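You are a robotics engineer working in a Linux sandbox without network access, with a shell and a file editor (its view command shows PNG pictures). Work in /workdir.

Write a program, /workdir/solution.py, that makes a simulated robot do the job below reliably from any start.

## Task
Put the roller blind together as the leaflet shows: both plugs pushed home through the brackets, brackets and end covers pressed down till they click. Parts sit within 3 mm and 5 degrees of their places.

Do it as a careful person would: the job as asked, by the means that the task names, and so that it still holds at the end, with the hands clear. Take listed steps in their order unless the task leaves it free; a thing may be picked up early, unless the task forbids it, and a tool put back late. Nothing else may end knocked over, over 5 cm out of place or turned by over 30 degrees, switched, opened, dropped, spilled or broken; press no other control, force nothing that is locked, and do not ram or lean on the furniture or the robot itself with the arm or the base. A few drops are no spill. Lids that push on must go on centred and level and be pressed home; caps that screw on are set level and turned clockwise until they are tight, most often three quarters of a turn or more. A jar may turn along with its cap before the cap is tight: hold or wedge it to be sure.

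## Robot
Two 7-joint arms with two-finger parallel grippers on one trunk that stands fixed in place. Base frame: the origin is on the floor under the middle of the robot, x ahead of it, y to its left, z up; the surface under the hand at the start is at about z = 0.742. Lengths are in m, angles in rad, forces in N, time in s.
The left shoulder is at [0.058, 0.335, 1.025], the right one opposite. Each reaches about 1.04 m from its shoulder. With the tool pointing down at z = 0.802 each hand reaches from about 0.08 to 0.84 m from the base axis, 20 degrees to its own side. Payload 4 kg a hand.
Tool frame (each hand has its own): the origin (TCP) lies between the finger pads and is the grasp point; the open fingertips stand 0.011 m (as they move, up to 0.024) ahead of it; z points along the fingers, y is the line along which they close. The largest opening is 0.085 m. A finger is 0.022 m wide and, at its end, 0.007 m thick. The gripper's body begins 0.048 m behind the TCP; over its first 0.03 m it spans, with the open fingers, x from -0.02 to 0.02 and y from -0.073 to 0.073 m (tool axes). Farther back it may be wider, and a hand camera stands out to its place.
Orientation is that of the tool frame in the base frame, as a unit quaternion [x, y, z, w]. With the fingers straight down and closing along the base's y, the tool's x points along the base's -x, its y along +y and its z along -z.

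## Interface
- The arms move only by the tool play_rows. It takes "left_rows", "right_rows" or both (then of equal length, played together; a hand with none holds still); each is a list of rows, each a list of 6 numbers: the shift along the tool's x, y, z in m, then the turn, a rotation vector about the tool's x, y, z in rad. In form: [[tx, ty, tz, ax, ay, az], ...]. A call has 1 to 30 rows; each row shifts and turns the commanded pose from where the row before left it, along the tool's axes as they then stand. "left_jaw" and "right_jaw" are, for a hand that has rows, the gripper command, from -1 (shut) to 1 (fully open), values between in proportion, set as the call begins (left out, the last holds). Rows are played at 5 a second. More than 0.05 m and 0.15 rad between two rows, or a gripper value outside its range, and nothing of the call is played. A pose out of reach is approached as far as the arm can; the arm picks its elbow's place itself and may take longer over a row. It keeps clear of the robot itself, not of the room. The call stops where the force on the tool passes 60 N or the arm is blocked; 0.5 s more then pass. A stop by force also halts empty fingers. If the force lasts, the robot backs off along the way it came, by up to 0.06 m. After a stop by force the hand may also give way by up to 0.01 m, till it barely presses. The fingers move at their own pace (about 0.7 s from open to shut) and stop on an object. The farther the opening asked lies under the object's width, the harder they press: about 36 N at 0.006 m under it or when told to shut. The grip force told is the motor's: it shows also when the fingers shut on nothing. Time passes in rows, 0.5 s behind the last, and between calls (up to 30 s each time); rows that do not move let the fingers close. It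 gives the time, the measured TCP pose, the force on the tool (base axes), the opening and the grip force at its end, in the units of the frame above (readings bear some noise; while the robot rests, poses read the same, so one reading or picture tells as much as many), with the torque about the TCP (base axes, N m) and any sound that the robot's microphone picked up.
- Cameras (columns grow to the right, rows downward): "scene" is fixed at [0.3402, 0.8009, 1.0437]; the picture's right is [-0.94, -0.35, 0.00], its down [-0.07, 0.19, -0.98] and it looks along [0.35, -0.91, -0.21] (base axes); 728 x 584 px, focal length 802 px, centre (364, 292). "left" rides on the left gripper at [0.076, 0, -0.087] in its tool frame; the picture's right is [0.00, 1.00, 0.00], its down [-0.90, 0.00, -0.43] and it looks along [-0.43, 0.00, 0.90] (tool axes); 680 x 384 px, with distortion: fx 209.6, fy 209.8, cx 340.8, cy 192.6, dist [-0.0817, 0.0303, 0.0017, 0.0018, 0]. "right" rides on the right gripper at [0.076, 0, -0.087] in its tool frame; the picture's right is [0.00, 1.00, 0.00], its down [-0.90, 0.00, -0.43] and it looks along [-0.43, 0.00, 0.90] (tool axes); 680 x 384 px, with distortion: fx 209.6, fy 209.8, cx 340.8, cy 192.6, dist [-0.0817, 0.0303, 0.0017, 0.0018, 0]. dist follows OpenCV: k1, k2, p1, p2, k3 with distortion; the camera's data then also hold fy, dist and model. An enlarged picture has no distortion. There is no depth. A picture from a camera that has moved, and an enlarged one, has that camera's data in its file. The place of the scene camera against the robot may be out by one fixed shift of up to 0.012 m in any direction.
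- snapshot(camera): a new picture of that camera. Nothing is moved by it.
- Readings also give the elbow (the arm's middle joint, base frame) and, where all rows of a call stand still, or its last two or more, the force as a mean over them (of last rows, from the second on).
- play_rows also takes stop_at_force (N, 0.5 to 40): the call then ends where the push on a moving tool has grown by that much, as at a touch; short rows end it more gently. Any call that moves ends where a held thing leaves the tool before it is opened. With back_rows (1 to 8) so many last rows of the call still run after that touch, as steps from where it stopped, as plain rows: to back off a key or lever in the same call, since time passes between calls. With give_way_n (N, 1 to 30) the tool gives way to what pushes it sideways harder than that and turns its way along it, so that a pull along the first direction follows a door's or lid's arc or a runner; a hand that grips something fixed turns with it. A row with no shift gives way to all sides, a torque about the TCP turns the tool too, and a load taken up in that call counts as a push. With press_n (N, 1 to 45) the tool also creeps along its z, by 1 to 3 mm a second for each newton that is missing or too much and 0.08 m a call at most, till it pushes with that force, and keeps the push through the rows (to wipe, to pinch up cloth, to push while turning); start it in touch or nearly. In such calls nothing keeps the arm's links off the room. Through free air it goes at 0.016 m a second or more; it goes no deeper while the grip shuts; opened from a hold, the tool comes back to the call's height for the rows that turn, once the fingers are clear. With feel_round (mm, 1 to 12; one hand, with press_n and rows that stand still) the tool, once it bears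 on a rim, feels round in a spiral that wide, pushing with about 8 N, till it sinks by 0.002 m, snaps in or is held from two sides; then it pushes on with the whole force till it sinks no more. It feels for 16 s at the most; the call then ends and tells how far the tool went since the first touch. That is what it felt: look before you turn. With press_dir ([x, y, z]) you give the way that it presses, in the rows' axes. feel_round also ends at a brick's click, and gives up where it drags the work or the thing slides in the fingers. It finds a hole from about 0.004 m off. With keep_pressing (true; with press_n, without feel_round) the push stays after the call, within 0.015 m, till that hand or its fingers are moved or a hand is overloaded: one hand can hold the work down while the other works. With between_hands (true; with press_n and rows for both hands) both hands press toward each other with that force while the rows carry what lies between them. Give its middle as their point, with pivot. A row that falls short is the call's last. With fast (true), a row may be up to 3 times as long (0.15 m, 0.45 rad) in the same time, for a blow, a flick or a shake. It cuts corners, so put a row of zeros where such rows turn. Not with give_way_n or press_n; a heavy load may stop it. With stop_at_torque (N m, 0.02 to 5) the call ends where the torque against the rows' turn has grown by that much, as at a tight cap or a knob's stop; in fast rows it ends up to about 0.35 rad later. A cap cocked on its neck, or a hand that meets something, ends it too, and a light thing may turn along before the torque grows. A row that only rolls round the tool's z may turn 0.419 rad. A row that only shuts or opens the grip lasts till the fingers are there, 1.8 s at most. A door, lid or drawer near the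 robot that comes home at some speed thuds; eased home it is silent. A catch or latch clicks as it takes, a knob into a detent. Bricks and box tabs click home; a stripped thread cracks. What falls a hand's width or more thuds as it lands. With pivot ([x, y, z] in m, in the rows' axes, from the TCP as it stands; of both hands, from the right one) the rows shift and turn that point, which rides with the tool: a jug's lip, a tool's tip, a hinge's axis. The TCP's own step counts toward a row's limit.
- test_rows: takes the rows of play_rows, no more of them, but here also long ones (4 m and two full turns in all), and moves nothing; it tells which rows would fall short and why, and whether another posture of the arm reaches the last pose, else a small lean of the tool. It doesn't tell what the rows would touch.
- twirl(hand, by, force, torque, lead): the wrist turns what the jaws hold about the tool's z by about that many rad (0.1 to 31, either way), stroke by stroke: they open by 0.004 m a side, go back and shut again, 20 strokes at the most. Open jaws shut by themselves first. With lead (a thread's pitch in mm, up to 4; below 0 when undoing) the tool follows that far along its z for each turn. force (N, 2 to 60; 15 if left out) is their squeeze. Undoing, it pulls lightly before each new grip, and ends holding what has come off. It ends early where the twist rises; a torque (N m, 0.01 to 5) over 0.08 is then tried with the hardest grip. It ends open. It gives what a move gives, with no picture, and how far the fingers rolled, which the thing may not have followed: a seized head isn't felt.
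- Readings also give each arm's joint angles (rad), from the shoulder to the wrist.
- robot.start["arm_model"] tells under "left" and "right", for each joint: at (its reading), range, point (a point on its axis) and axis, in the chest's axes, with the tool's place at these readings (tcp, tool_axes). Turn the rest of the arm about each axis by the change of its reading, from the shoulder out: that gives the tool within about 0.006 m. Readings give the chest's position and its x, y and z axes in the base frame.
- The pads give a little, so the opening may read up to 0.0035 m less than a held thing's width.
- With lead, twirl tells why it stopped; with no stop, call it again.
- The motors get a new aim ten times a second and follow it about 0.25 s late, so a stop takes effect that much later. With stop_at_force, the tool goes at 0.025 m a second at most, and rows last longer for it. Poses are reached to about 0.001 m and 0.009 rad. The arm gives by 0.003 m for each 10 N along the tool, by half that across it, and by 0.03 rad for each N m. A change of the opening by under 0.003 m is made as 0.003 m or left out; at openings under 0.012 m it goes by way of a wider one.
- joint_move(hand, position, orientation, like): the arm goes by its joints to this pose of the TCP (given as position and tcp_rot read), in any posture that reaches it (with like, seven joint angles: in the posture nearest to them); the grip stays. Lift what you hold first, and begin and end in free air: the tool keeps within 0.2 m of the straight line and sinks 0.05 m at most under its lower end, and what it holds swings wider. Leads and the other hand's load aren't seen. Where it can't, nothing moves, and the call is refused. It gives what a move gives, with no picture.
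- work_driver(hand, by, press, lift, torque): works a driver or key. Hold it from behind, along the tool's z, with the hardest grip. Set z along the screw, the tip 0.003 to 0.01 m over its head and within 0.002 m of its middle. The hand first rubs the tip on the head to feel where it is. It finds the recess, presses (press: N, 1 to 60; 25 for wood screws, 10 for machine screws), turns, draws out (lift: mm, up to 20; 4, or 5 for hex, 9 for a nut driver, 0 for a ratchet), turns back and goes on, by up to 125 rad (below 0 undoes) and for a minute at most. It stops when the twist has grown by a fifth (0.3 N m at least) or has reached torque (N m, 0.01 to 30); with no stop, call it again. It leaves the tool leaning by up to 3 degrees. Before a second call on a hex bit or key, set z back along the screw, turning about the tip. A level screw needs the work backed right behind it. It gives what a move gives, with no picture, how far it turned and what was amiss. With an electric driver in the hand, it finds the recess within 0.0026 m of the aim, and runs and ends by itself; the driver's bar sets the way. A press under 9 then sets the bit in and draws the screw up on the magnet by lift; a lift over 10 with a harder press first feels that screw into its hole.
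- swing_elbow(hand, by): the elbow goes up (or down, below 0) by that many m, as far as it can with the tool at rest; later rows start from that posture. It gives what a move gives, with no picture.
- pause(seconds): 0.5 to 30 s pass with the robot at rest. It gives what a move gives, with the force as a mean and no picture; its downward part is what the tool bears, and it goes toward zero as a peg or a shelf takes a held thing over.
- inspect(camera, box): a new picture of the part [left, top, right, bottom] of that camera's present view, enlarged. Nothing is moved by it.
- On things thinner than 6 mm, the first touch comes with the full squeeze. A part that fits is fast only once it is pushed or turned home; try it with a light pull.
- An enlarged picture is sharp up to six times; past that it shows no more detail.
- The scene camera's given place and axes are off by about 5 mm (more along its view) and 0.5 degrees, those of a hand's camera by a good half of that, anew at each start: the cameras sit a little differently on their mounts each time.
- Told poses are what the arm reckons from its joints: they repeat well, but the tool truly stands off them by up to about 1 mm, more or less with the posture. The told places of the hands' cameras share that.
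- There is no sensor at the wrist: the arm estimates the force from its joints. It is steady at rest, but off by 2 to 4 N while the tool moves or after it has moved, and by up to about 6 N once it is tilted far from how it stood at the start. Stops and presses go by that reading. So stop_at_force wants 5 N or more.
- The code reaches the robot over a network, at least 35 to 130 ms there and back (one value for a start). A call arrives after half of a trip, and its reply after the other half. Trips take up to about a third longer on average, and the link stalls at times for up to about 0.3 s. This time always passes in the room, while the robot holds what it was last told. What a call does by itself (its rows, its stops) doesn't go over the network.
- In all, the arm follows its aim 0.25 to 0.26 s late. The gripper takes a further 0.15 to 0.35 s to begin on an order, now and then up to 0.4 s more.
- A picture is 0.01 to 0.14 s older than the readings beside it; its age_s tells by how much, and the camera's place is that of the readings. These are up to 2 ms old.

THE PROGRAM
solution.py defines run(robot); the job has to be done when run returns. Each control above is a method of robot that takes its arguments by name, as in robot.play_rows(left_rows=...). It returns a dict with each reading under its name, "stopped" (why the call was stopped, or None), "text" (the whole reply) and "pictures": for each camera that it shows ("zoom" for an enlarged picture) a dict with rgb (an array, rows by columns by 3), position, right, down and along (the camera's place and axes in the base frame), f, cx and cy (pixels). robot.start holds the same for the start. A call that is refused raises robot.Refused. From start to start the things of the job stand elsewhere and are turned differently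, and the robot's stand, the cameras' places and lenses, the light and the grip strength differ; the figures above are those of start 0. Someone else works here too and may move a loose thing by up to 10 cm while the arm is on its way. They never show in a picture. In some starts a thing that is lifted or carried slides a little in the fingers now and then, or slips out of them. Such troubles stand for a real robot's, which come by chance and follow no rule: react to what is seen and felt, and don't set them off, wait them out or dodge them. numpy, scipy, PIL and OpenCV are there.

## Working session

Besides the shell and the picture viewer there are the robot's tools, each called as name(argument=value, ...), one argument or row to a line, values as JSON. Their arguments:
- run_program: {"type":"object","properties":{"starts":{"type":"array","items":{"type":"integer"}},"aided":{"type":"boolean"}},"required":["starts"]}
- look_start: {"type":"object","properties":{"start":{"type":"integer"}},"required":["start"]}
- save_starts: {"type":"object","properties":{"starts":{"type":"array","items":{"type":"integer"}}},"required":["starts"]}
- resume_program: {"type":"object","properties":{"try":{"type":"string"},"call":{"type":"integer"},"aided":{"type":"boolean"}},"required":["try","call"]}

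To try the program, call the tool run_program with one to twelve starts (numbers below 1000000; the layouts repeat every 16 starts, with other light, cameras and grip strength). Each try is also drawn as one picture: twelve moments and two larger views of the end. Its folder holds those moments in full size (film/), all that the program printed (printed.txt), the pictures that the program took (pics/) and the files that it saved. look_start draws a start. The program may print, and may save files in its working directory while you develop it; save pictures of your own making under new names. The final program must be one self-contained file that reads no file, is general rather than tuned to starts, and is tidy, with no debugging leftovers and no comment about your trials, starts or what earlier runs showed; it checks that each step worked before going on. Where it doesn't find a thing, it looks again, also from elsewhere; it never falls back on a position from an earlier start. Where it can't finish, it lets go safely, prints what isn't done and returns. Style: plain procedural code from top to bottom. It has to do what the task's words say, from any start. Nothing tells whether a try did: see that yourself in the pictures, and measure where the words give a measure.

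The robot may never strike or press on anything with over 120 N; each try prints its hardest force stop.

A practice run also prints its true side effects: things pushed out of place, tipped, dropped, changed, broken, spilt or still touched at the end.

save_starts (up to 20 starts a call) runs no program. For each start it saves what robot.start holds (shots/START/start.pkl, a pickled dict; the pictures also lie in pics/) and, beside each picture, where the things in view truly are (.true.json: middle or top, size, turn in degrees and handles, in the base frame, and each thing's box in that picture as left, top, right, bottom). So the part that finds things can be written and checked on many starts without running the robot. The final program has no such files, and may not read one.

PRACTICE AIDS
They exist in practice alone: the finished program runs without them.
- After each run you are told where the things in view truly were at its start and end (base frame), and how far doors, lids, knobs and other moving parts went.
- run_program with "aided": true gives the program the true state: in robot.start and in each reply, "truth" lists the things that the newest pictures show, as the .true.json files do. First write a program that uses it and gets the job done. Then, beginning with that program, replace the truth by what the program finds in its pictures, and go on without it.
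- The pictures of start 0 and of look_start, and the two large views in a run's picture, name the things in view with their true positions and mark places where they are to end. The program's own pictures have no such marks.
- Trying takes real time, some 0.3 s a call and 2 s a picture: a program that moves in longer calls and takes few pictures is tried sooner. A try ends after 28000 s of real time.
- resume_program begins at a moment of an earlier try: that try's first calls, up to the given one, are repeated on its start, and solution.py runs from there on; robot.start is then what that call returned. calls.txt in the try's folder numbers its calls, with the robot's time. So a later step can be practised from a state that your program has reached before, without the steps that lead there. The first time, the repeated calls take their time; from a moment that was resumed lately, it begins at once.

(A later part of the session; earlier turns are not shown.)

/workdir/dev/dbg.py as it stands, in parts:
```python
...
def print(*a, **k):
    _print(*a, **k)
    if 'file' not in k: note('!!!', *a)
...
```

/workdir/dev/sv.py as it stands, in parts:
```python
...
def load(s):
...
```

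```bash
cd /workdir && cat src/f_handle.py src/g_steps.py
```

```text
# ---------------------------------------------------------------- taking parts up and putting them down

def easiest(hand, name, pose, held, opening, obstacles):
    """The cost and the pose of the easiest of a part's twins for a hand that holds it as held."""
    poses = [pose @ twin for twin in KINDS[name].twins]
    costs = [effort(hand, twin @ inv(held), opening, obstacles) for twin in poses]
    return min(costs), poses[int(np.argmin(costs))]


def holds_at(name, pose, obstacles, options):
    """For each option (hand, grasp) that can hold a part at a pose: the cost and the part's twin."""
    found = {key: easiest(key[0], name, pose, inv(KINDS[name].grasps[key[1]].pose), KINDS[name].grasps[key[1]].opening, obstacles)
             for key in options}
    return {key: value for key, value in found.items() if value[0] < np.inf}


def free_spots(name):
    """Bare places on the table with room for a part and the fingers, away from the rail's ends."""
    places, room = MAP[::10, ::10].reshape(-1, 2), state.room[::10, ::10].ravel()
    beside = np.abs(apply(inv(state.rail), np.c_[places, room])[:, 1]) > 0.07
    merit = np.where((room > KINDS[name].radius + 0.005) & beside & (np.abs(places[:, 0] - 0.52) < 0.24), np.minimum(room, 0.08), 0)
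    merit *= np.linalg.norm(places - state.rail[:2, 3], axis=1) < 0.5
    return [(places[k], 25 * (0.08 - merit[k])) for k in np.argsort(-merit)[:70] if merit[k] > 0]


def fitting_hands(name, end):
    return ["left" if end == LEFT_END else "right"] if "plug" in name else HANDS


def lay_options(name, end, obstacles):
    """Poses on the table, each with the cost of taking the part from there to its seat."""
    options = [(hand, k) for hand in fitting_hands(name, end) for k, grasp in enumerate(KINDS[name].grasps) if grasp.seats]
    at_seat = holds_at(name, state.rail @ seat_of(name, end), obstacles, options)
    found = []
    for way in (way for way in KINDS[name].rests if way.lay):
        for (place, crowding), yaw in itertools.product(free_spots(name), np.arange(0, way.turn, 30 * DEG)):
            pose = resting(way, place, yaw)
            costs = [cost + at_seat[key][0] for key, (cost, _) in holds_at(name, pose, obstacles, at_seat).items()]
            if costs:
                found.append(Record(cost=min(costs) + crowding, pose=pose, way=way))
    return at_seat, sorted(found, key=lambda option: option.cost)


def plan_pick(part, end):
    """Chooses hand and grasp: one that seats the part, or one that lays it down to be taken again."""
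    name, kind, obstacles = part.name, KINDS[part.name], known_points(but=part)
    at_pick = holds_at(name, part.pose, obstacles, itertools.product(HANDS, range(len(kind.grasps))))
    direct = [key for key in at_pick if key[0] in fitting_hands(name, end) and kind.grasps[key[1]].seats]
    at_seat = holds_at(name, state.rail @ seat_of(name, end), obstacles, direct)
    plans = [(at_pick[key][0] + cost, key, None) for key, (cost, _) in at_seat.items()]
    if at_pick and min([plan[0] for plan in plans], default=np.inf) > min(cost for cost, _ in at_pick.values()) + 2.0:
        for option in lay_options(name, end, obstacles)[1][:120]:
            plans += [(at_pick[key][0] + 0.5 * cost + option.cost + 1.0, key, option)
                      for key, (cost, _) in holds_at(name, option.pose, obstacles, at_pick).items()]
    if not plans:
        raise Failed(f"the {name} is out of reach")
    cost, (hand, k), lay = min(plans, key=lambda plan: plan[0])
    note('plan', name, hand, k, 'cost %.2f pick %.2f' % (cost, at_pick[hand, k][0]), lay and show(lay.pose))
    return Record(hand=hand, grasp=kind.grasps[k], twin=inv(part.pose) @ at_pick[hand, k][1], lay=lay)


def refind(part, hand, start):
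    """Corrects a loose part's pose by a close look. Tells whether it is there."""
    view = look(hand, centre(part), KINDS[part.name].radius + 0.02)
    view.hiders += [(assembly().solids, state.rail, MM)] + [(other.form.solids, other.pose, MM) for other in loose_parts() if other is not part]
    loose = [10 * MM, 10 * MM, 3 * MM if part.name == "roller" else 0.6 * MM, DEG, DEG, 15 * DEG]
    seen = max((fit([body(part.form, part.pose, loose)], [view], reach) for reach in (start, 3 * start)), key=lambda item: item.share)
    note('refind', part.name, hand, '%.2f' % seen.share, dd(seen.pose, part.pose), true_off(part.name, seen)); dump('refind', view, [seen])
    part.pose = seen.pose
    return seen.share > 0.62


def confirmed_part(name, end):
    """The loose part of a kind that is nearest to an end of the rail, once a slanted close look has shown it."""
    while len(state.found.get(name, [])) >= 1:
        part = max(state.found[name][:wanted(name)], key=lambda part: end * apply(inv(state.rail), centre(part))[0])
        place = centre(part)
        hand = min(HANDS, key=lambda hand: np.linalg.norm(place - apply(shifted(SAME, 0.1 * Y), SHOULDER * [1, SIDE[hand], 1])))
        park(OTHER[hand])
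        slant = {"roller": 0.0}.get(name, 0.45)
        go_to_see(hand, place, 0.19 + KINDS[name].radius,
                  lambda eye: 2 * abs(unit(eye - place)[2] - 0.85) + 3 * abs(abs(unit(eye - place) @ part.pose[:3, 0]) - slant))
        if refind(part, hand, 3 * MM):
            return part
        state.found[name] = [other for other in state.found[name] if other is not part and other.merit > 0.25]
    raise Failed(f"no {name} is to be seen")


def pick(part, plan):
    hand, grasp = plan.hand, plan.grasp
    park(OTHER[hand])
    rise(hand)
    jaws(hand, grasp.opening)
    goal = part.pose @ plan.twin @ grasp.pose
    travel(hand, shifted(goal, 0.06 * Z), goal)
    if not refind(part, hand, 2 * MM):
        raise Failed(f"the {part.name} is not where it was")
    goal = part.pose @ plan.twin @ grasp.pose
    glide(hand, shifted(goal, 0.045 * Z))
    glide(hand, goal, 0.005, stop_at_force=10)
    told('down', hand, goal)
    if apart(tool(hand), goal)[0] > 4 * MM:
        raise Failed(f"the fingers met something over the {part.name}")
    jaws(hand, 0)
    told('grip', hand, goal)
    if not -4 * MM < gap(hand) - grasp.width < 2 * MM:
        jaws(hand, grasp.opening)
        raise Failed(f"the fingers missed the {part.name}")
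    held = inv(tool(hand)) @ part.pose @ plan.twin
    held[1, 3] -= (held @ grasp.pose)[1, 3]
    state.grip = Record(hand=hand, name=part.name, form=KINDS[part.name].form, held=held, width=grasp.width, opening=grasp.opening)
    state.found[part.name] = [other for other in state.found[part.name] if other is not part]
    glide(hand, shifted(goal, 0.02 * Z), 0.005)
    rise(hand)
    check_grip()


def release():
    grip, state.grip = state.grip, None
    jaws(grip.hand, grip.opening)


def lay_down(lay):
    """Sets the held part down on the table."""
    grip = state.grip
    pose = easiest(grip.hand, grip.name, lay.pose, grip.held, grip.opening, known_points())[1]
    goal = pose @ inv(grip.held)
    travel(grip.hand, shifted(goal, 0.025 * Z), goal)
    check_grip()
    glide(grip.hand, shifted(goal, 0.3 * MM * Z), 0.002, stop_at_force=6)
    told('laid', grip.hand, goal)
    release()
    state.found[grip.name].insert(0, Record(name=grip.name, form=lay.way.form, pose=lay.pose, way=lay.way, merit=1.0))
    rise(grip.hand)


def fetch(name, end):
    """Ends with a part in a grasp in which it can be fitted."""
    part = confirmed_part(name, end)
    for _ in range(3):
        plan = plan_pick(part, end)
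        pick(part, plan)
        if plan.lay is None:
            return
        lay_down(plan.lay)
        part = state.found[name][0]
        if not refind(part, plan.hand, 3 * MM):
            raise Failed(f"the {name} did not stay where it was laid")
    raise Failed(f"the {name} can't be taken the right way")

# ---------------------------------------------------------------- fitting the parts

IN_HAND = [3 * MM, 0.6 * MM, 3 * MM, DEG, 6 * DEG, DEG]
RAIL_PLAY = [4 * MM, 4 * MM, 0.8 * MM, 0.02 * DEG, 0.02 * DEG, 0.7 * DEG]


def work_spot(name, end):
    """The point that has to be seen while a part goes in, in the base frame."""
    along, height = {"bracket": (SLOT, 0.02), "roller": (SLOT - 0.01, 0.04), "cover": (SLOT + 0.006, 0.05)}.get(name, (SLOT + 0.02, AXIS))
    return apply(state.rail, (end * along, 0, height))


def bring_helper(end):
    """Brings the free hand's camera to where it sees the held part and its seat across the holding hand's view."""
    grip = state.grip
    spot, holder = work_spot(grip.name, end), tool(grip.hand)
    own_sight = unit(apply(holder, CAMERA[:3, 3]) - spot)
    points = apply(holder @ grip.held, grip.form.points[::10])
    points = apply(inv(holder), points[np.linalg.norm(points - spot, axis=1) < 0.09])
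    solids = [brick(*box) for box in hand_boxes(gap(grip.hand))]
    telling = {"bracket": (X, 0.5), "roller": (Y, 0.75), "cover": (Y, 0.65)}.get(grip.name, (Y, 0.7))

    def dislike(eye):
        sight = unit(eye - spot)
        return (4 * hidden(points, apply(inv(holder), eye), solids, 3 * MM).mean() + 2 * (sight @ own_sight) ** 2
                + 3 * max(telling[1] - abs(sight @ state.rail[:3, :3] @ telling[0]), 0))

    go_to_see(OTHER[grip.hand], spot, 0.27, dislike)


def measure(end, start):
    """Finds how the part lies in the hand and where the assembly is, from both hands' cameras."""
    grip = state.grip
    check_grip()
    spot, holder = work_spot(grip.name, end), tool(grip.hand)
    wide = grip.name == "roller"
    views = [look(grip.hand, holder[:3, 3] if wide else spot, 0.1 if wide else 0.05), look(OTHER[grip.hand], spot, 0.06)]
    best = None
    for reach in (start, 2.5 * start, 0.4 * start):
        bodies = [body(grip.form, holder @ grip.held, IN_HAND, holder[:3, :3]), body(assembly(), level(state.rail), RAIL_PLAY)]
        fit(bodies, views, reach)
        if best is None or sum(item.share for item in bodies) > sum(item.share for item in best):
            best = bodies
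    part, rail = best
    note('measure %.2f %.2f' % (part.share, rail.share), 'held', dd(inv(holder) @ part.pose, grip.held), 'rail', dd(rail.pose @ frame((end * SLOT, 0, 0)), state.rail @ frame((end * SLOT, 0, 0))), 'doubt', part.doubt * 1e3)
    for view in views: dump('measure', view, best)
    if rail.share < 0.5:
        raise Failed("the rail is not where it was")
    if part.share < 0.4:
        raise Failed(f"the {grip.name} is not to be seen in the hand")
    grip.held, state.rail = inv(holder) @ part.pose, rail.pose


def over_seat(seat, offset):
    """The tool pose that holds the part at an offset from its seat, both in the rail's frame."""
    pose = state.rail @ shifted(seat, offset)
    if "plug" in state.grip.name or state.grip.name == "roller":
        across = pose[:3, :3].T @ state.grip.level @ state.grip.held[:3, 1]
        pose = pose @ frame(axes=rot(np.arctan2(across[2], across[1]) * X))
    return pose @ inv(state.grip.held)


def approach(name, end, entry):
    """Carries the held part to where it enters, an offset from its seat. Gives the seat's twin that it aims at."""
    grip = state.grip
    cost, pose = easiest(grip.hand, name, state.rail @ seat_of(name, end), grip.held, grip.opening, known_points())
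    if cost == np.inf:
        raise Failed(f"the {name} can't be fitted as it is held")
    seat, grip.level = inv(state.rail) @ pose, (pose @ inv(grip.held))[:3, :3]
    clear = entry + 0.012 * unit(entry) + 0.006 * Z
    park(OTHER[grip.hand])
    travel(grip.hand, over_seat(seat, clear), pose @ inv(grip.held))
    bring_helper(end or -SIDE[OTHER[grip.hand]])
    measure(end or -SIDE[OTHER[grip.hand]], 3 * MM)
    return seat


def align(seat, end, entry):
    grip = state.grip
    for _ in range(4):
        goal = over_seat(seat, entry)
        glide(grip.hand, goal, 0.01)
        settle(grip.hand, goal)
        measure(end or -SIDE[OTHER[grip.hand]], 1.2 * MM)
        if apart(goal, over_seat(seat, entry))[0] < 0.8 * MM:
            break
    settle(grip.hand, over_seat(seat, entry))


def short_of(seat):
    """Where the held part is against its seat, in the rail's axes."""
    return (inv(state.rail) @ tool(state.grip.hand) @ state.grip.held)[:3, 3] - seat[:3, 3]


def feed(hand, by, limit=7):
    """Moves the tool slowly by a step given in the rail's axes, till it touches."""
    return glide(hand, shifted(aim(hand), state.rail[:3, :3] @ by), 1.2 * MM, stop_at_force=limit)


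def press(hand, direction, newtons, rows=8, **options):
    """Presses along a direction given in the rail's axes."""
    way = tool(hand)[:3, :3].T @ state.rail[:3, :3] @ direction
    play(hand, [STILL] * rows, press_n=newtons, press_dir=way.tolist(), **options)
    state.aim[hand] = tool(hand)


def fingertip_pose(hand, place, yaws):
    """The easiest upright pose of a hand with its shut fingertips at a place in the rail's frame."""
    poses = [state.rail @ frame(place + fingertip(0) * Z, upright(yaw)) for yaw in yaws]
    obstacles = known_points()
    return min(poses, key=lambda pose: effort(hand, shifted(pose, 0.03 * Z), 0.0, obstacles))


def press_down(hand, end, top):
    """Presses on the top of a part with the shut fingertips till it clicks."""
    rise(hand)
    jaws(hand, 0)
    goal = fingertip_pose(hand, top, np.arange(4) * HALF / 2)
    travel(hand, shifted(goal, 0.02 * Z), goal)
    feed(hand, -0.022 * Z)
    told('tip touch', hand, goal)
    clicks = state.clicks
    for newtons in (20, 32, 45):
        if state.clicks == clicks:
            press(hand, -Z, newtons)
            told('tip press %d' % newtons, hand, goal)
    glide(hand, shifted(tool(hand), 0.05 * Z), 0.01)


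def inspect_seat(name, end, hand):
    """How far a part is from its seat, seen by both hands: a shift in the rail's axes and a turn."""
    spot = apply(state.rail, ((end or -SIDE[OTHER[hand]]) * SLOT, 0, AXIS))
    views = [look(hand, spot, 0.055), look(OTHER[hand], spot, 0.055)]
    seat = seat_of(name, end)
    part, rail = bodies = [body(KINDS[name].form, state.rail @ seat, [4 * MM] * 3 + [3 * DEG] * 3), body(assembly(), level(state.rail), RAIL_PLAY)]
    fit(bodies, views, 3 * MM)
    note('seated %.2f %.2f' % (part.share, rail.share), dd(inv(rail.pose) @ part.pose, seat), 'clicks', state.clicks)
    for view in views: dump('seated', view, bodies)
    state.rail = rail.pose


def fit_bracket(end):
    hand, entry = state.grip.hand, 0.011 * Z
    seat = approach("bracket", end, entry)
    align(seat, end, entry)
    feed(hand, -entry - MM * Z)
    told('fed', hand); note(short_of(seat) * 1e3)
    clicks = state.clicks
    for newtons in (10, 16, 24):
        if state.clicks == clicks:
            press(hand, -Z, newtons)
            told('press %d' % newtons, hand); note(short_of(seat) * 1e3)
    press(hand, -Z, 2, 5)
    release()
    glide(hand, shifted(tool(hand), 0.06 * Z), 0.015)
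    inspect_seat("bracket", end, hand)
    if state.clicks == clicks:
        press_down(hand, end, np.array([end * SLOT, 0, 0.0467]))
        inspect_seat("bracket", end, hand)


def fit_roller(end):
    hand, entry = state.grip.hand, 0.04 * Z
    seat = approach("roller", end, entry)
    align(seat, end, entry)
    feed(hand, -entry - MM * Z, 6)
    told('fed', hand); note(short_of(seat) * 1e3)
    release()
    glide(hand, shifted(tool(hand), 0.08 * Z), 0.015)
    inspect_seat("roller", end, hand)


def hold_roller(hand, end):
    """Grips the fitted roller away from an end."""
    grasp = KINDS["roller"].grasps[0]
    held = inv(grasp.pose)
    goal = easiest(hand, "roller", state.rail @ shifted(seat_of("roller", 0), -end * 0.1 * X), held, grasp.opening, known_points())[1] @ grasp.pose
    rise(hand)
    jaws(hand, grasp.opening)
    travel(hand, shifted(goal, 0.05 * Z), goal)
    glide(hand, goal, 0.005, stop_at_force=10)
    jaws(hand, 0)
    told('backing', hand, goal)


def fit_plug(end):
    hand, name = state.grip.hand, state.grip.name
    other = OTHER[hand]
    entry = end * (state.grip.form.points[:, 0].max() + 3 * MM) * X
    seat = approach(name, end, entry)
    align(seat, end, entry)
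    feed(hand, -end * 6 * MM * X, 6)
    told('fed', hand); note(short_of(seat) * 1e3)
    hold_roller(other, end)
    unloaded = tool(other)

    def left_to_go():
        return end * (short_of(seat)[0] - (tool(other) - unloaded)[:3, 3] @ state.rail[:3, 0])

    newtons = 6
    for _ in range(20):
        before = left_to_go()
        press(hand, -end * X, newtons, 12)
        told('press %d' % newtons, hand); note('left %.1f' % (left_to_go() * 1e3), short_of(seat) * 1e3, 'back', dd(tool(other), unloaded), force(other))
        if before - left_to_go() < 4 * MM:
            if left_to_go() < 2 * MM:
                break
            newtons = min(newtons + 3, 45)
    press(hand, -end * X, 1, 18)
    told('eased', hand); note('left %.1f' % (left_to_go() * 1e3), short_of(seat) * 1e3, 'back', dd(tool(other), unloaded), force(other))
    jaws(other, 0.066)
    note(short_of(seat) * 1e3)
    release()
    glide(hand, shifted(tool(hand), end * 4 * MM * state.rail[:3, 0]))
    glide(hand, shifted(tool(hand), 0.07 * Z), 0.015)
    rise(other)
    jaws(other, WIDEST)
    spot = work_spot(name, end)
    go_to_see(other, spot, 0.27, lambda eye: -3 * abs(unit(eye - spot) @ state.rail[:3, 1]))
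    inspect_seat(name, end, hand)


def fit_cover(end):
    hand, entry = state.grip.hand, 0.05 * Z
    seat = approach("cover", end, entry)
    align(seat, end, entry)
    feed(hand, -entry - MM * Z)
    told('fed', hand); note(short_of(seat) * 1e3)
    measure(end, 2 * MM); note(short_of(seat) * 1e3)
    clicks = state.clicks
    for newtons in (10, 16, 24):
        if state.clicks == clicks:
            press(hand, -Z, newtons)
            told('press %d' % newtons, hand); note(short_of(seat) * 1e3)
    press(hand, -Z, 2, 5)
    release()
    glide(hand, shifted(tool(hand), 0.07 * Z), 0.015)
    inspect_seat("cover", end, hand)
    if state.clicks == clicks:
        press_down(hand, end, np.array([end * (SLOT + 6 * MM), 0, 0.051]))
        inspect_seat("cover", end, hand)


FITTERS = {"bracket": fit_bracket, "roller": fit_roller, "spring plug": fit_plug, "idle plug": fit_plug, "cover": fit_cover}


def do_step(name, end):
    """Fetches and fits a part. After a mishap it looks the table over again and tries anew."""
    for attempt in range(ATTEMPTS):
        try:
            if attempt > 0 or state.rail is None:
                survey()
            if state.grip is None:
                fetch(name, end)
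            FITTERS[name](end)
            state.fitted.append((name, end))
            checkpoint()
            return
        except (Failed, state.robot.Refused) as trouble:
            print(f"{name}: {trouble}")
            if state.grip is not None and gap(state.grip.hand) < 0.5 * state.grip.width:
                state.grip = None
    raise Failed(f"the {name} is not fitted")


ATTEMPTS = 4


def run(robot):
    vars(state).update(robot=robot, reading=robot.start, lens=robot.start["pictures"], mount={hand: SAME for hand in HANDS},
                       table=0.742, levels={}, table_colour={}, heights=np.zeros(MAP.shape[:2]), rail=None, found={},
                       fitted=[], grip=None, clicks=0, surveys=0)
    state.aim = {hand: tool(hand) for hand in HANDS}
    restore()
    try:
        for step in STEPS:
            if step not in state.fitted:
                do_step(*step)
    except Failed as trouble:
        print(trouble)
    for hand in HANDS:
        park(hand)
```

```bash
cd /workdir && cat dev/dbg.py dev/build.py dev/lg.sh dev/off.py dev/mont.py dev/vis.py; ls runs; ls runs/018_start2 runs/018_start2/pics | head -120
```

```text
import pickle, os
np.set_printoptions(suppress=True, precision=2, linewidth=200, legacy='1.25')
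_n = [0, 0]
_log = open('log.txt', 'w')
def note(*a):
    print('[%d %.0fs]' % (_n[1], state.reading['time']), *[round(x, 2) if isinstance(x, float) else x for x in a], file=_log, flush=True)
_print = print
def print(*a, **k):
    _print(*a, **k)
    if 'file' not in k: note('!!!', *a)
def show(T): return '%s %s' % (np.round(T[:3, 3] * 1e3, 1), np.round(Rotation.from_matrix(T[:3, :3]).as_euler('ZYX', degrees=True), 1))
def dd(A, B): return '%s%s' % (np.round((A[:3, 3] - B[:3, 3]) * 1e3, 1), np.round(np.degrees(rotvec(A[:3, :3] @ B[:3, :3].T)), 1))
def to_bgr(view):
    l, b, r = np.moveaxis(view.image, 2, 0); b = b / 3; r = r / 2
    m = l - b / 3
    return np.clip(np.exp(np.dstack([m + b, m - r / 2, m + r / 2])) - 12, 0, 255).astype(np.uint8)
def dump(tag, view, items):
    im = to_bgr(view); im = np.clip(im * (125 / max(im.mean(), 60)), 0, 255).astype(np.uint8).copy()
    for k, item in enumerate(items):
        e = outline(item.form, item.pose, view, view.hiders + [(o.form.solids, o.pose, 0.3 * MM) for o in items if o is not item])
        for w in e.where:
            cv2.circle(im, (int(w[0] * 16), int(w[1] * 16)), 12, (0, 0, 255) if k == 0 else (0, 255, 255), -1, cv2.LINE_AA, 4)
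    _n[0] += 1
    cv2.putText(im, '%d %s c%d %s' % (_n[0], tag, _n[1], view.hand), (4, 14), 0, 0.5, (255, 255, 255))
    cv2.imwrite('dbg_%03d_c%03d_%s.jpg' % (_n[0], _n[1], tag.replace(' ', '_')), im)
def told(tag, hand, goal=None):
    r = state.reading
    extra = [l[:70] for l in r['text'].split('\n') if not l.startswith(('left_', 'right_', 'chest', 'time', 'left joints', 'right joints'))]
    note(tag, dd(tool(hand), goal) if goal is not None else '', 'F', force(hand), 'gap', gap(hand) * 1e3, *extra)
_truth = {}
def true_off(name, item):
    T = [t for t in _truth.get('all', []) if t['name'].endswith(name)]
    if not T: return ''
    d = min((centre(item) - t['centre'] for t in T), key=np.linalg.norm)
    return 'true%s' % np.round(d * 1e3, 1)
_act = act
def act(name, **arguments):
    _n[1] += 1
    try: reply = _act(name, **arguments)
    except state.robot.Refused as e:
        note('REFUSED', name, str(e)[:200]); raise
    if reply.get('truth'): _truth['all'] = reply['truth']
    odd = [l for l in reply['text'].split('\n') if l.startswith('heard') or ('stopped' in l and 'as was asked' not in l) or 'short' in l]
    if odd: note('  *', name, *[l[:110] for l in odd])
    return reply
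def checkpoint():
    note('CHECKPOINT', state.fitted[-1])
    keep = {k: v for k, v in vars(state).items() if k not in ('robot', 'reading')}
    keep['found'] = {n: [(p.pose, [w is p.way for w in KINDS[n].rests].index(True), p.merit) for p in ps] for n, ps in state.found.items()}
    keep['lens'] = {h: dict(state.lens[h], rgb=np.broadcast_to(np.float32(state.lens[h]['rgb'].mean()), (384, 680, 3))) for h in HANDS}
    keep['calls'] = _n[1]
    pickle.dump(keep, open('state_%d.pkl' % len(state.fitted), 'wb'))
def restore():
    if RESUME:
        import base64, zlib
        keep = pickle.loads(zlib.decompress(base64.b64decode(RESUME)))
        keep['found'] = {n: [Record(name=n, pose=p, way=KINDS[n].rests[w], form=KINDS[n].rests[w].form, merit=m) for p, w, m in ps] for n, ps in keep['found'].items()}
        _n[1] = keep.pop('calls'); vars(state).update(keep)
_look = look
_looks = open('looks.pkl', 'wb')
def look(hand, point, half):
    v = _look(hand, point, half)
    meta = {k: x for k, x in vars(v).items() if k != 'image'}
    pickle.dump(dict(call=_n[1], meta=meta, level=float(state.lens[hand]['rgb'].mean()), mount=dict(state.mount), table=state.table, rail=state.rail, fitted=list(state.fitted),
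                     truth=_truth.get('all'), grip=state.grip and (state.grip.hand, state.grip.name, tool(state.grip.hand) @ state.grip.held)), _looks); _looks.flush()
    return v
import sys, glob, base64, zlib, pickle, numpy as np
src = ''.join(open(f).read() for f in sorted(glob.glob('/workdir/src/[a-y]_*.py'))) + open('/workdir/dev/dbg.py').read()
r = None
if len(sys.argv) > 1:
    k = pickle.load(open(sys.argv[1], 'rb')); print('resume at call', k['calls'])
    for n in ('room', 'heights'): k[n] = k[n].astype(np.float32).round(3)
    r = base64.b64encode(zlib.compress(pickle.dumps(k), 9)).decode()
open('/workdir/solution.py', 'w').write(src + '\nRESUME = %r\n' % r)
#!/bin/bash
# usage: lg.sh run from to
awk -v a=${2:-0} -v b=${3:-99999} '{n=substr($1,2)+0; if(n>=a&&n<=b) print}' /workdir/runs/$1/log.txt | grep -v '\[\]$' | sed -e 's/array//g; s/  */ /g; s/ doubt.*//; s/; the commanded.*//; s/stopped in row \([0-9]*\) ([a-z]* hand)/stop\1/; s/the force on the tool changed.*/touch/' | cut -c1-${W:-170}
exec(open('/workdir/dev/vis.py').read())
import os, time
_src = open('/workdir/dev/dbg.py').read()
exec(_src[_src.index('def show'):_src.index('def told')].replace("cv2.imwrite('dbg_%03d_c%03d_%s.jpg' % (_n[0], _n[1], tag.replace(' ', '_')), im)", "return im"))
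_n = [0, 0]
def note(*a): print(*a)
def true_off(*a): return ''
def load_run(run):
    out = {}; f = open('/workdir/runs/%s/looks.pkl' % run, 'rb')
    while True:
        try: d = pickle.load(f)
        except EOFError: break
        out[d['call']] = d
    pics = sorted(glob.glob('/workdir/runs/%s/pics/*_zoom.png' % run), key=lambda p: int(os.path.basename(p).split('_')[0]))
    for d, p in zip(out.values(), pics[-len(out):]): d['pic'] = p
    state.lens = {d['meta']['hand']: dict(rgb=np.float32([d['level']])) for d in out.values()}
    return out
def get_view(d):
    v = Record(**d['meta'])
    v.image = make_view(v.hand, dict(rgb=cv2.imread(d['pic'])[:, :, ::-1], right=X, down=Y, along=Z, position=X, f=1, cx=0, cy=0), []).image
    state.mount, state.table, state.rail, state.fitted = dict(d['mount']), d['table'], d['rail'], d['fitted']
    return v
import sys, glob, cv2, numpy as np
def mont(files, out, cols=2, rot=False, scale=1.0):
    ims=[cv2.imread(f) if isinstance(f,str) else f for f in files]
    if rot: ims=[i[::-1,::-1] for i in ims]
    if scale!=1: ims=[cv2.resize(i,None,fx=scale,fy=scale,interpolation=cv2.INTER_AREA if scale<1 else cv2.INTER_CUBIC) for i in ims]
    h=max(i.shape[0] for i in ims); w=max(i.shape[1] for i in ims)
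    rows=(len(ims)+cols-1)//cols
    M=np.zeros((rows*h,cols*w,3),np.uint8)
    for k,i in enumerate(ims):
        M[k//cols*h:k//cols*h+i.shape[0],k%cols*w:k%cols*w+i.shape[1]]=i
    cv2.imwrite(out,M)
if __name__=='__main__':
    a=sys.argv[1:]
    rot='-r' in a
    if rot: a.remove('-r')
    sc=1.0
    if '-s' in a:
        i=a.index('-s'); sc=float(a[i+1]); del a[i:i+2]
    mont(a[2:],a[0],int(a[1]),rot,sc)
import sys, pickle, glob, json
sys.path.insert(0, '/workdir/dev')
from mont import mont
for f in sorted(glob.glob('/workdir/src/[a-y]_*.py')): exec(compile(open(f).read(), f, 'exec'))
if 'state' not in globals():
    state = Record(); PIXEL_MIDDLE = 0.5
state.mount = {h: np.eye(4) for h in HANDS}
np.set_printoptions(suppress=True, precision=2, linewidth=170)
def to_bgr(view):
    l, b, r = np.moveaxis(view.image, 2, 0); b = b / 3; r = r / 2
    m = l - b / 3
    return np.clip(np.exp(np.dstack([m + b, m - r / 2, m + r / 2])) - 12, 0, 255).astype(np.uint8)
def draw(view, items, gain=1.0):
    im = np.clip(to_bgr(view) * gain, 0, 255).astype(np.uint8).copy()
    for form, pose in items:
        e = outline(form, pose, view)
        for w, rim in zip(e.where, e.rim):
            cv2.circle(im, (int(w[0] * 16), int(w[1] * 16)), 16, (0, 0, 255) if rim else (0, 255, 255), -1, cv2.LINE_AA, 4)
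    return im
def show(T): return '%s %s' % (np.round(T[:3, 3] * 1e3, 2), np.round(Rotation.from_matrix(T[:3, :3]).as_euler('ZYX', degrees=True), 2))
def fit_dims(maker, dims, groups, spread, fixed={}, iters=5, tol=0.6 * MM, mounts=False):
    """groups: list of [pose, views]; the dims are shared"""
    names = list(dims); d = np.array([dims[k] for k in names], float)
    for it in range(iters):
        form = maker(**dict(zip(names, d)), **fixed)
        for g in groups: g[0] = fit(form, g[0], g[1], spread, start=tol, calibrate=mounts).pose
        dP = []
        for k in range(len(d)):
            e = d.copy(); e[k] += 1e-4
            dP.append((maker(**dict(zip(names, e)), **fixed).points - form.points) / 1e-4)
        n = len(d) + 6 * len(groups)
        H = np.diag(np.r_[np.full(len(d), 1 / 2.0 ** 2), np.tile(1 / np.square(spread), len(groups))]); b = np.zeros(n)
        for gi, (pose, views) in enumerate(groups):
            for v in views:
                e = find_edges(form, pose, v, tol)
                if e is None: continue
                cam = camera_of(v); arms = form.points[e.index] @ pose[:3, :3].T
                miss = np.sum(apply(inv(cam), arms + pose[:3, 3]) * e.planes, 1); pl = e.planes @ cam[:3, :3].T
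                J = np.zeros((len(miss), n))
                for k in range(len(d)): J[:, k] = np.sum(dP[k][e.index] @ pose[:3, :3].T * pl, 1)
                J[:, len(d) + 6 * gi:len(d) + 6 * gi + 6] = np.c_[pl, np.cross(arms, pl)]
                w = e.strength * e.lengths / (8 * MM) / e.noise ** 2 / (1 + (miss / tol) ** 2) ** 2
                H += J.T @ (J * w[:, None]); b += J.T @ (w * miss)
        d -= np.linalg.solve(H, b)[:len(d)]
    sd = np.sqrt(np.diag(np.linalg.inv(H)))
    print(' '.join('%s=%.2f(%.2f)' % (k, v, s) for k, v, s in zip(names, d, sd)))
    return maker(**dict(zip(names, d)), **fixed)
002_start0
003_start0
004_start0
005_start0
006_start7
007_start0
008_start0
008_start1
008_start10
008_start11
008_start2
008_start3
008_start4
008_start5
008_start6
008_start7
008_start8
008_start9
009_start12
009_start13
009_start14
009_start15
009_start21
009_start36
013_start1
014_start1
015_start1
015_start2
015_start5
016_start2
017_start2
018_start2
runs/018_start2:
calls.txt
dbg_001_c224_refind.jpg
dbg_002_c228_refind.jpg
dbg_003_c240_measure.jpg
dbg_004_c240_measure.jpg
dbg_005_c247_measure.jpg
dbg_006_c247_measure.jpg
dbg_007_c279_seated.jpg
dbg_008_c279_seated.jpg
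dbg_009_c284_refind.jpg
dbg_010_c288_refind.jpg
dbg_011_c300_measure.jpg
dbg_012_c300_measure.jpg
dbg_013_c304_measure.jpg
dbg_014_c304_measure.jpg
dbg_015_c344_seated.jpg
dbg_016_c344_seated.jpg
dbg_017_c350_refind.jpg
dbg_018_c356_refind.jpg
dbg_019_c369_refind.jpg
dbg_020_c372_refind.jpg
dbg_021_c385_measure.jpg
dbg_022_c385_measure.jpg
dbg_023_c392_measure.jpg
dbg_024_c392_measure.jpg
dbg_025_c395_measure.jpg
dbg_026_c395_measure.jpg
dbg_027_c403_measure.jpg
dbg_028_c403_measure.jpg
dbg_029_c411_seated.jpg
dbg_030_c411_seated.jpg
dbg_031_c422_seated.jpg
dbg_032_c422_seated.jpg
dbg_033_c428_refind.jpg
dbg_034_c433_refind.jpg
dbg_035_c445_measure.jpg
dbg_036_c445_measure.jpg
dbg_037_c452_measure.jpg
dbg_038_c452_measure.jpg
dbg_039_c458_measure.jpg
dbg_040_c458_measure.jpg
dbg_041_c465_measure.jpg
dbg_042_c465_measure.jpg
dbg_043_c472_measure.jpg
dbg_044_c472_measure.jpg
dbg_045_c479_measure.jpg
dbg_046_c479_measure.jpg
dbg_047_c487_seated.jpg
dbg_048_c487_seated.jpg
dbg_049_c497_seated.jpg
dbg_050_c497_seated.jpg
film
film.png
log.txt
looks.pkl
pics
printed.txt
solution.py
state_4.pkl
state_5.pkl
state_6.pkl
state_7.pkl

runs/018_start2/pics:
254_zoom.json
254_zoom.png
258_zoom.json
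258_zoom.png
263_zoom.json
263_zoom.png
275_zoom.json
275_zoom.png
276_zoom.json
276_zoom.png
282_zoom.json
282_zoom.png
283_zoom.json
283_zoom.png
316_zoom.json
316_zoom.png
317_zoom.json
317_zoom.png
322_zoom.json
322_zoom.png
326_zoom.json
326_zoom.png
338_zoom.json
338_zoom.png
339_zoom.json
339_zoom.png
342_zoom.json
342_zoom.png
343_zoom.json
343_zoom.png
385_zoom.json
385_zoom.png
386_zoom.json
386_zoom.png
392_zoom.json
392_zoom.png
398_zoom.json
398_zoom.png
412_zoom.json
412_zoom.png
415_zoom.json
415_zoom.png
428_zoom.json
428_zoom.png
429_zoom.json
429_zoom.png
435_zoom.json
435_zoom.png
436_zoom.json
436_zoom.png
438_zoom.json
438_zoom.png
439_zoom.json
439_zoom.png
446_zoom.json
```

```bash
cd /workdir && W=190 dev/lg.sh 018_start2 370 500; cat runs/018_start2/printed.txt | tail -30
```

```text
[372 817s] refind cover left 0.84 [ 0.2 -0.2 -0.5][-0.2 0.7 -0.1] true[-0.2 -0.5 -0.2]
[374 820s] down [0.5 0.2 0.6][ 0.1 0. -0.2] F [ 0.3 -1.9 0. ] gap 70.1
[375 822s] grip [0.6 0.1 0.9][ 0.1 0. -0.1] F [ 0.5 -2. 0. ] gap 51.2
[385 843s] measure 0.72 0.71 held [2.3 0.2 2.2][0.6 2.8 0.4] rail [0.2 5.1 1.8][0. 0. 0.]
[392 849s] measure 0.68 0.73 held [ 1.1 0.5 -0.1][-0.1 -0.9 -0.2] rail [0.2 0.6 0.4][-0. 0. 0.]
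[395 851s] measure 0.65 0.74 held [-0.2 -0.1 0.3][ 0.1 0.4 -0.1] rail [-0.1 -0.1 -0.1][ 0. -0. 0.]
[401 865s] fed F [-1. -2.4 1.8] gap 50.8 stop13: touch
[401 865s] [-0.32 0.22 4.22]
[403 865s] measure 0.71 0.74 held [-1.2 -0.2 0.6][-0.5 -1.8 -0.8] rail [-0.1 -0.7 -0.2][-0. -0. -0.]
[403 865s] [0.26 0.02 4.69]
[404 868s] press 10 F [-1.1 -2.5 9.6] gap 50.8
[404 868s] [0.37 0.03 4.6 ]
[405 870s] press 16 F [-1.7 -2. 15.7] gap 50.8
[405 870s] [0.43 0.14 4.56]
[406 872s] press 24 F [-4.1 -2. 23.7] gap 50.8
[406 872s] [0.59 0.16 4.32]
[411 877s] seated 0.69 0.78 [ 0.4 -0.1 4. ][-0.4 -4.6 0.4] clicks 2
[416 888s] tip touch [0.2 0.1 3.4][-0.1 0.1 0.1] F [ 0.8 -0.4 1. ] gap 0.0 stop19: touch
[417 891s] tip press 20 [0.6 0.3 2.7][-0.1 -0.1 0.1] F [-3.6 1.9 20.4] gap 0.0
[418 893s] tip press 32 [1. 0.3 2.4][-0.1 -0.1 0.1] F [-6.9 2.6 32. ] gap 0.0
[419 895s] tip press 45 [1.8 0.3 2.1][-0.2 -0.2 0.2] F [-9. 2.4 44.4] gap 0.0
[422 897s] seated 0.65 0.84 [-0.9 0.1 3. ][ 0. -3.8 -0.4] clicks 2
[422 897s] CHECKPOINT ('cover', -1)
[428 910s] refind cover right 0.92 [-0.7 0.1 -1.4][-0.1 0. 0.1] true[ 0.9 0.1 -0.1]
[428 910s] plan cover right 3 cost 0.40 pick 0.26 None
[433 922s] refind cover right 0.95 [-1. 0.2 -0.6][ 0.1 -0. 0.1] true[-0.2 0.4 -0.7]
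[435 926s] down [ 0.1 0.4 -0.2][ 0.1 0.2 -0.1] F [-0.3 -0.6 1.3] gap 70.1
[436 928s] grip [-0. 0.3 0. ][-0. 0.2 -0.1] F [-0.3 -0.6 1.4] gap 51.2
[445 951s] measure 0.70 0.56 held [-0. -0.4 1.1][-0.2 2. -0.3] rail [-0.1 1.1 -1.1][ 0. -0. -0.2]
[452 957s] measure 0.75 0.58 held [-0.2 0.4 0.3][-0.1 -0.1 0.1] rail [-0.2 1.3 -1.2][-0. -0. -0.2]
[458 962s] measure 0.76 0.58 held [-0.1 -0.2 -0.2][ 0. -0.4 -0. ] rail [ 0.2 1. -0.4][-0. 0. 0.]
[465 967s] measure 0.77 0.56 held [ 0.3 -0. -0.2][ 0.2 -0.6 0.2] rail [ 0.1 3.4 -0.7][ 0. 0. -0.1]
[472 973s] measure 0.76 0.56 held [0.2 0.1 0.2][-0.1 0.2 0. ] rail [-0.1 0.7 -0.4][-0. -0. 0.]
[477 982s] fed F [0.4 1.2 2.2] gap 51.2 stop18: touch
[477 982s] [ 0.25 -0.17 34.44]
[479 982s] measure 0.74 0.58 held [-0. 0.1 -0.1][ 0.1 -1. -0.1] rail [-0.1 0. 0.2][0. 0. 0.1]
[479 982s] [ 0.34 -0.11 34.36]
[480 985s] press 10 F [-0.7 0.4 9.7] gap 51.2
[480 985s] [ 0.22 0.01 34.08]
[481 987s] press 16 F [-1.9 -0.5 16. ] gap 51.2
[481 987s] [ 0.12 -0.01 34.28]
[482 989s] press 24 F [-2.6 -0.2 22.9] gap 51.2
[482 989s] [-1.21 0.06 33.3 ]
[487 994s] seated 0.37 0.54 [ 3.3 -0.1 -1.1][-1. -9.2 0. ] clicks 2
[491 1001s] tip touch [ 0.4 0.7 23.2][ 0.5 -0. -0.2] F [ 0.7 -1.4 1. ] gap 0.0 stop5: touch
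[492 1004s] * play_rows heard: pop
[492 1004s] tip press 20 [ 2.1 2.5 21.3][ 0.5 -0.4 0. ] F [-2.4 0. 19.4] gap 0.0 heard: pop
[493 1006s] * play_rows heard: pop
[493 1006s] tip press 32 [ 4.1 4. 20.3][ 0.9 -0.7 0.1] F [-3.7 -1.2 29.3] gap 0.0 heard: pop
[494 1008s] * play_rows heard: snap
[494 1008s] tip press 45 [ 5.4 4.6 19.4][ 1.6 -1.2 0.4] F [-5.4 -3.4 44.6] gap 0.0 heard: snap
[497 1010s] seated 0.25 0.69 [ 0.1 1.7 -0.6][ 1.4 -5. 3.1] clicks 3
[497 1010s] CHECKPOINT ('cover', 1)
solution.py:1131: UserWarning: Gimbal lock detected. Setting third angle to zero since it is not possible to uniquely determine all angles.
  plan = plan_pick(part, end)
```

```bash
cd /workdir && cd runs/018_start2 && python3 ../../dev/mont.py /tmp/m.jpg 2 dbg_025* dbg_026* dbg_027* dbg_028* dbg_031* dbg_032* && python3 -c "
import cv2; print(cv2.imread('/tmp/m.jpg').shape)"
```

```text
(1155, 1360, 3)
```

View /tmp/m.jpg

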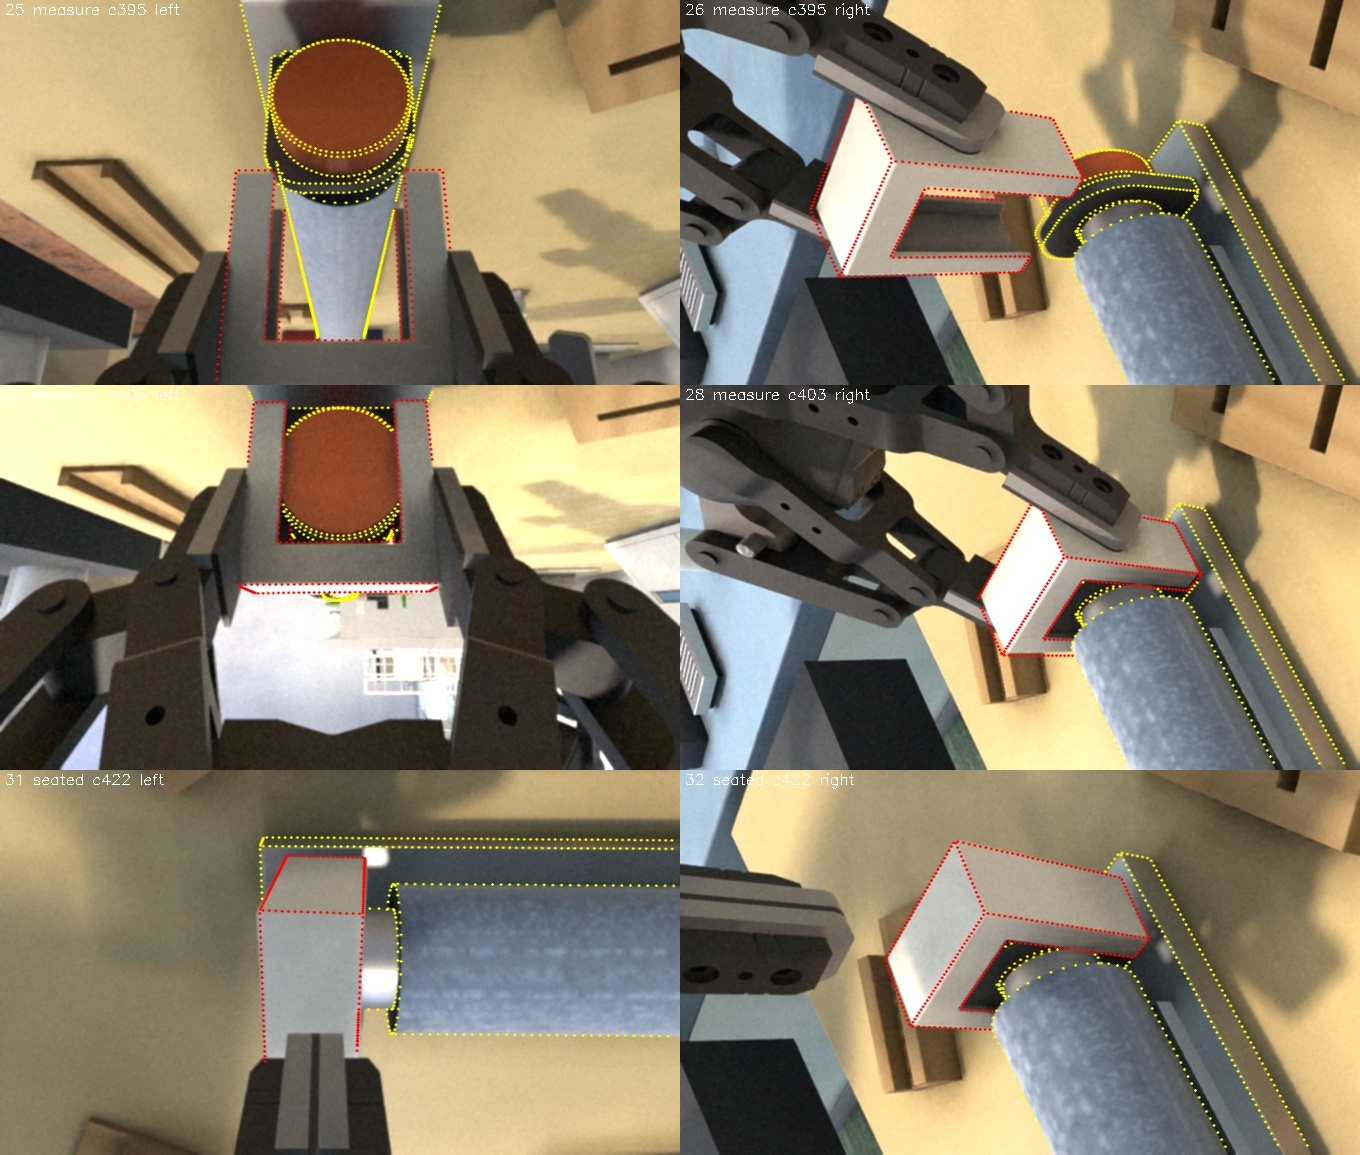

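```bash
cd /workdir && ls runs/018_start2/film; python3 - <<'E'
import json,glob
f=sorted(glob.glob('shots/2/**/*.true.json',recursive=True))
print(f)
d=json.load(open(f[-1]))
for t in (d if isinstance(d,list) else d.get('things',d)):
    print(json.dumps(t)[:400])
E
```

```text
00_0s.png
01_43s.png
02_76s.png
03_114s.png
04_180s.png
05_229s.png
06_305s.png
07_399s.png
08_518s.png
09_641s.png
10_835s.png
11_1024s.png
['shots/2/pics/000_left.true.json', 'shots/2/pics/000_right.true.json', 'shots/2/pics/000_scene.true.json']
{"name": "blind rail", "centre": [0.518, 0.053, 0.748], "size": [0.4, 0.056, 0.018], "yaw": -91.0, "tilt": 0, "foot_top_z": [0.739, 0.757], "box": [308, 290, 529, 416]}
{"name": "blind roller", "centre": [0.401, 0.05, 0.767], "size": [0.342, 0.044, 0.044], "yaw": -92.0, "tilt": 0, "foot_top_z": [0.745, 0.789], "box": [418, 297, 594, 424]}
{"name": "spring plug", "centre": [0.367, 0.382, 0.756], "size": [0.067, 0.039, 0.039], "yaw": 72.0, "tilt": 89, "foot_top_z": [0.732, 0.779], "box": [325, 471, 408, 538]}
{"name": "idle plug", "centre": [0.605, -0.236, 0.756], "size": [0.04, 0.039, 0.039], "yaw": 90.0, "tilt": 15, "foot_top_z": [0.732, 0.78], "box": [472, 250, 501, 275]}
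{"name": "blind bracket", "centre": [0.603, 0.279, 0.77], "size": [0.006, 0.044, 0.054], "yaw": -59.0, "tilt": 0, "foot_top_z": [0.743, 0.797], "box": [238, 348, 278, 389]}
{"name": "blind bracket", "centre": [0.628, 0.236, 0.77], "size": [0.006, 0.044, 0.054], "yaw": -59.0, "tilt": 0, "foot_top_z": [0.743, 0.797], "box": [250, 330, 288, 368]}
{"name": "end cover", "centre": [0.651, 0.099, 0.751], "size": [0.025, 0.051, 0.051], "yaw": 77.0, "tilt": 90, "foot_top_z": [0.739, 0.764], "box": [305, 306, 356, 343]}
{"name": "end cover", "centre": [0.663, -0.14, 0.751], "size": [0.025, 0.051, 0.051], "yaw": -163.0, "tilt": 90, "foot_top_z": [0.739, 0.764], "box": [403, 258, 447, 288]}
{"name": "plug rest", "centre": [0.463, -0.19, 0.747], "size": [0.049, 0.036, 0.016], "yaw": -89.0, "tilt": 0, "foot_top_z": [0.739, 0.754], "box": [538, 288, 574, 308]}
{"name": "plug rest", "centre": [0.401, 0.315, 0.747], "size": [0.076, 0.036, 0.016], "yaw": 66.0, "tilt": 0, "foot_top_z": [0.739, 0.754], "box": [336, 442, 423, 495]}
{"name": "roller rest", "centre": [0.401, 0.05, 0.744], "size": [0.2, 0.04, 0.011], "yaw": -92.0, "tilt": 0, "foot_top_z": [0.739, 0.75], "box": [470, 342, 569, 411]}
{"name": "bracket rest", "centre": [0.616, 0.257, 0.745], "size": [0.1, 0.056, 0.012], "yaw": -59.0, "tilt": 0, "foot_top_z": [0.739, 0.751], "box": [229, 358, 297, 407]}
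{"name": "backup power module", "centre": [0.45, -0.343, 0.757], "size": [0.044, 0.044, 0.037], "yaw": -89.0, "tilt": 0, "foot_top_z": [0.739, 0.776], "box": [589, 248, 628, 281]}
{"name": "data module", "centre": [0.54, -0.341, 0.757], "size": [0.044, 0.044, 0.037], "yaw": -89.0, "tilt": 0, "foot_top_z": [0.739, 0.776], "box": [537, 237, 575, 269]}
{"name": "switch module", "centre": [0.63, -0.34, 0.757], "size": [0.044, 0.044, 0.037], "yaw": -89.0, "tilt": 0, "foot_top_z": [0.739, 0.776], "box": [489, 227, 525, 257]}
```

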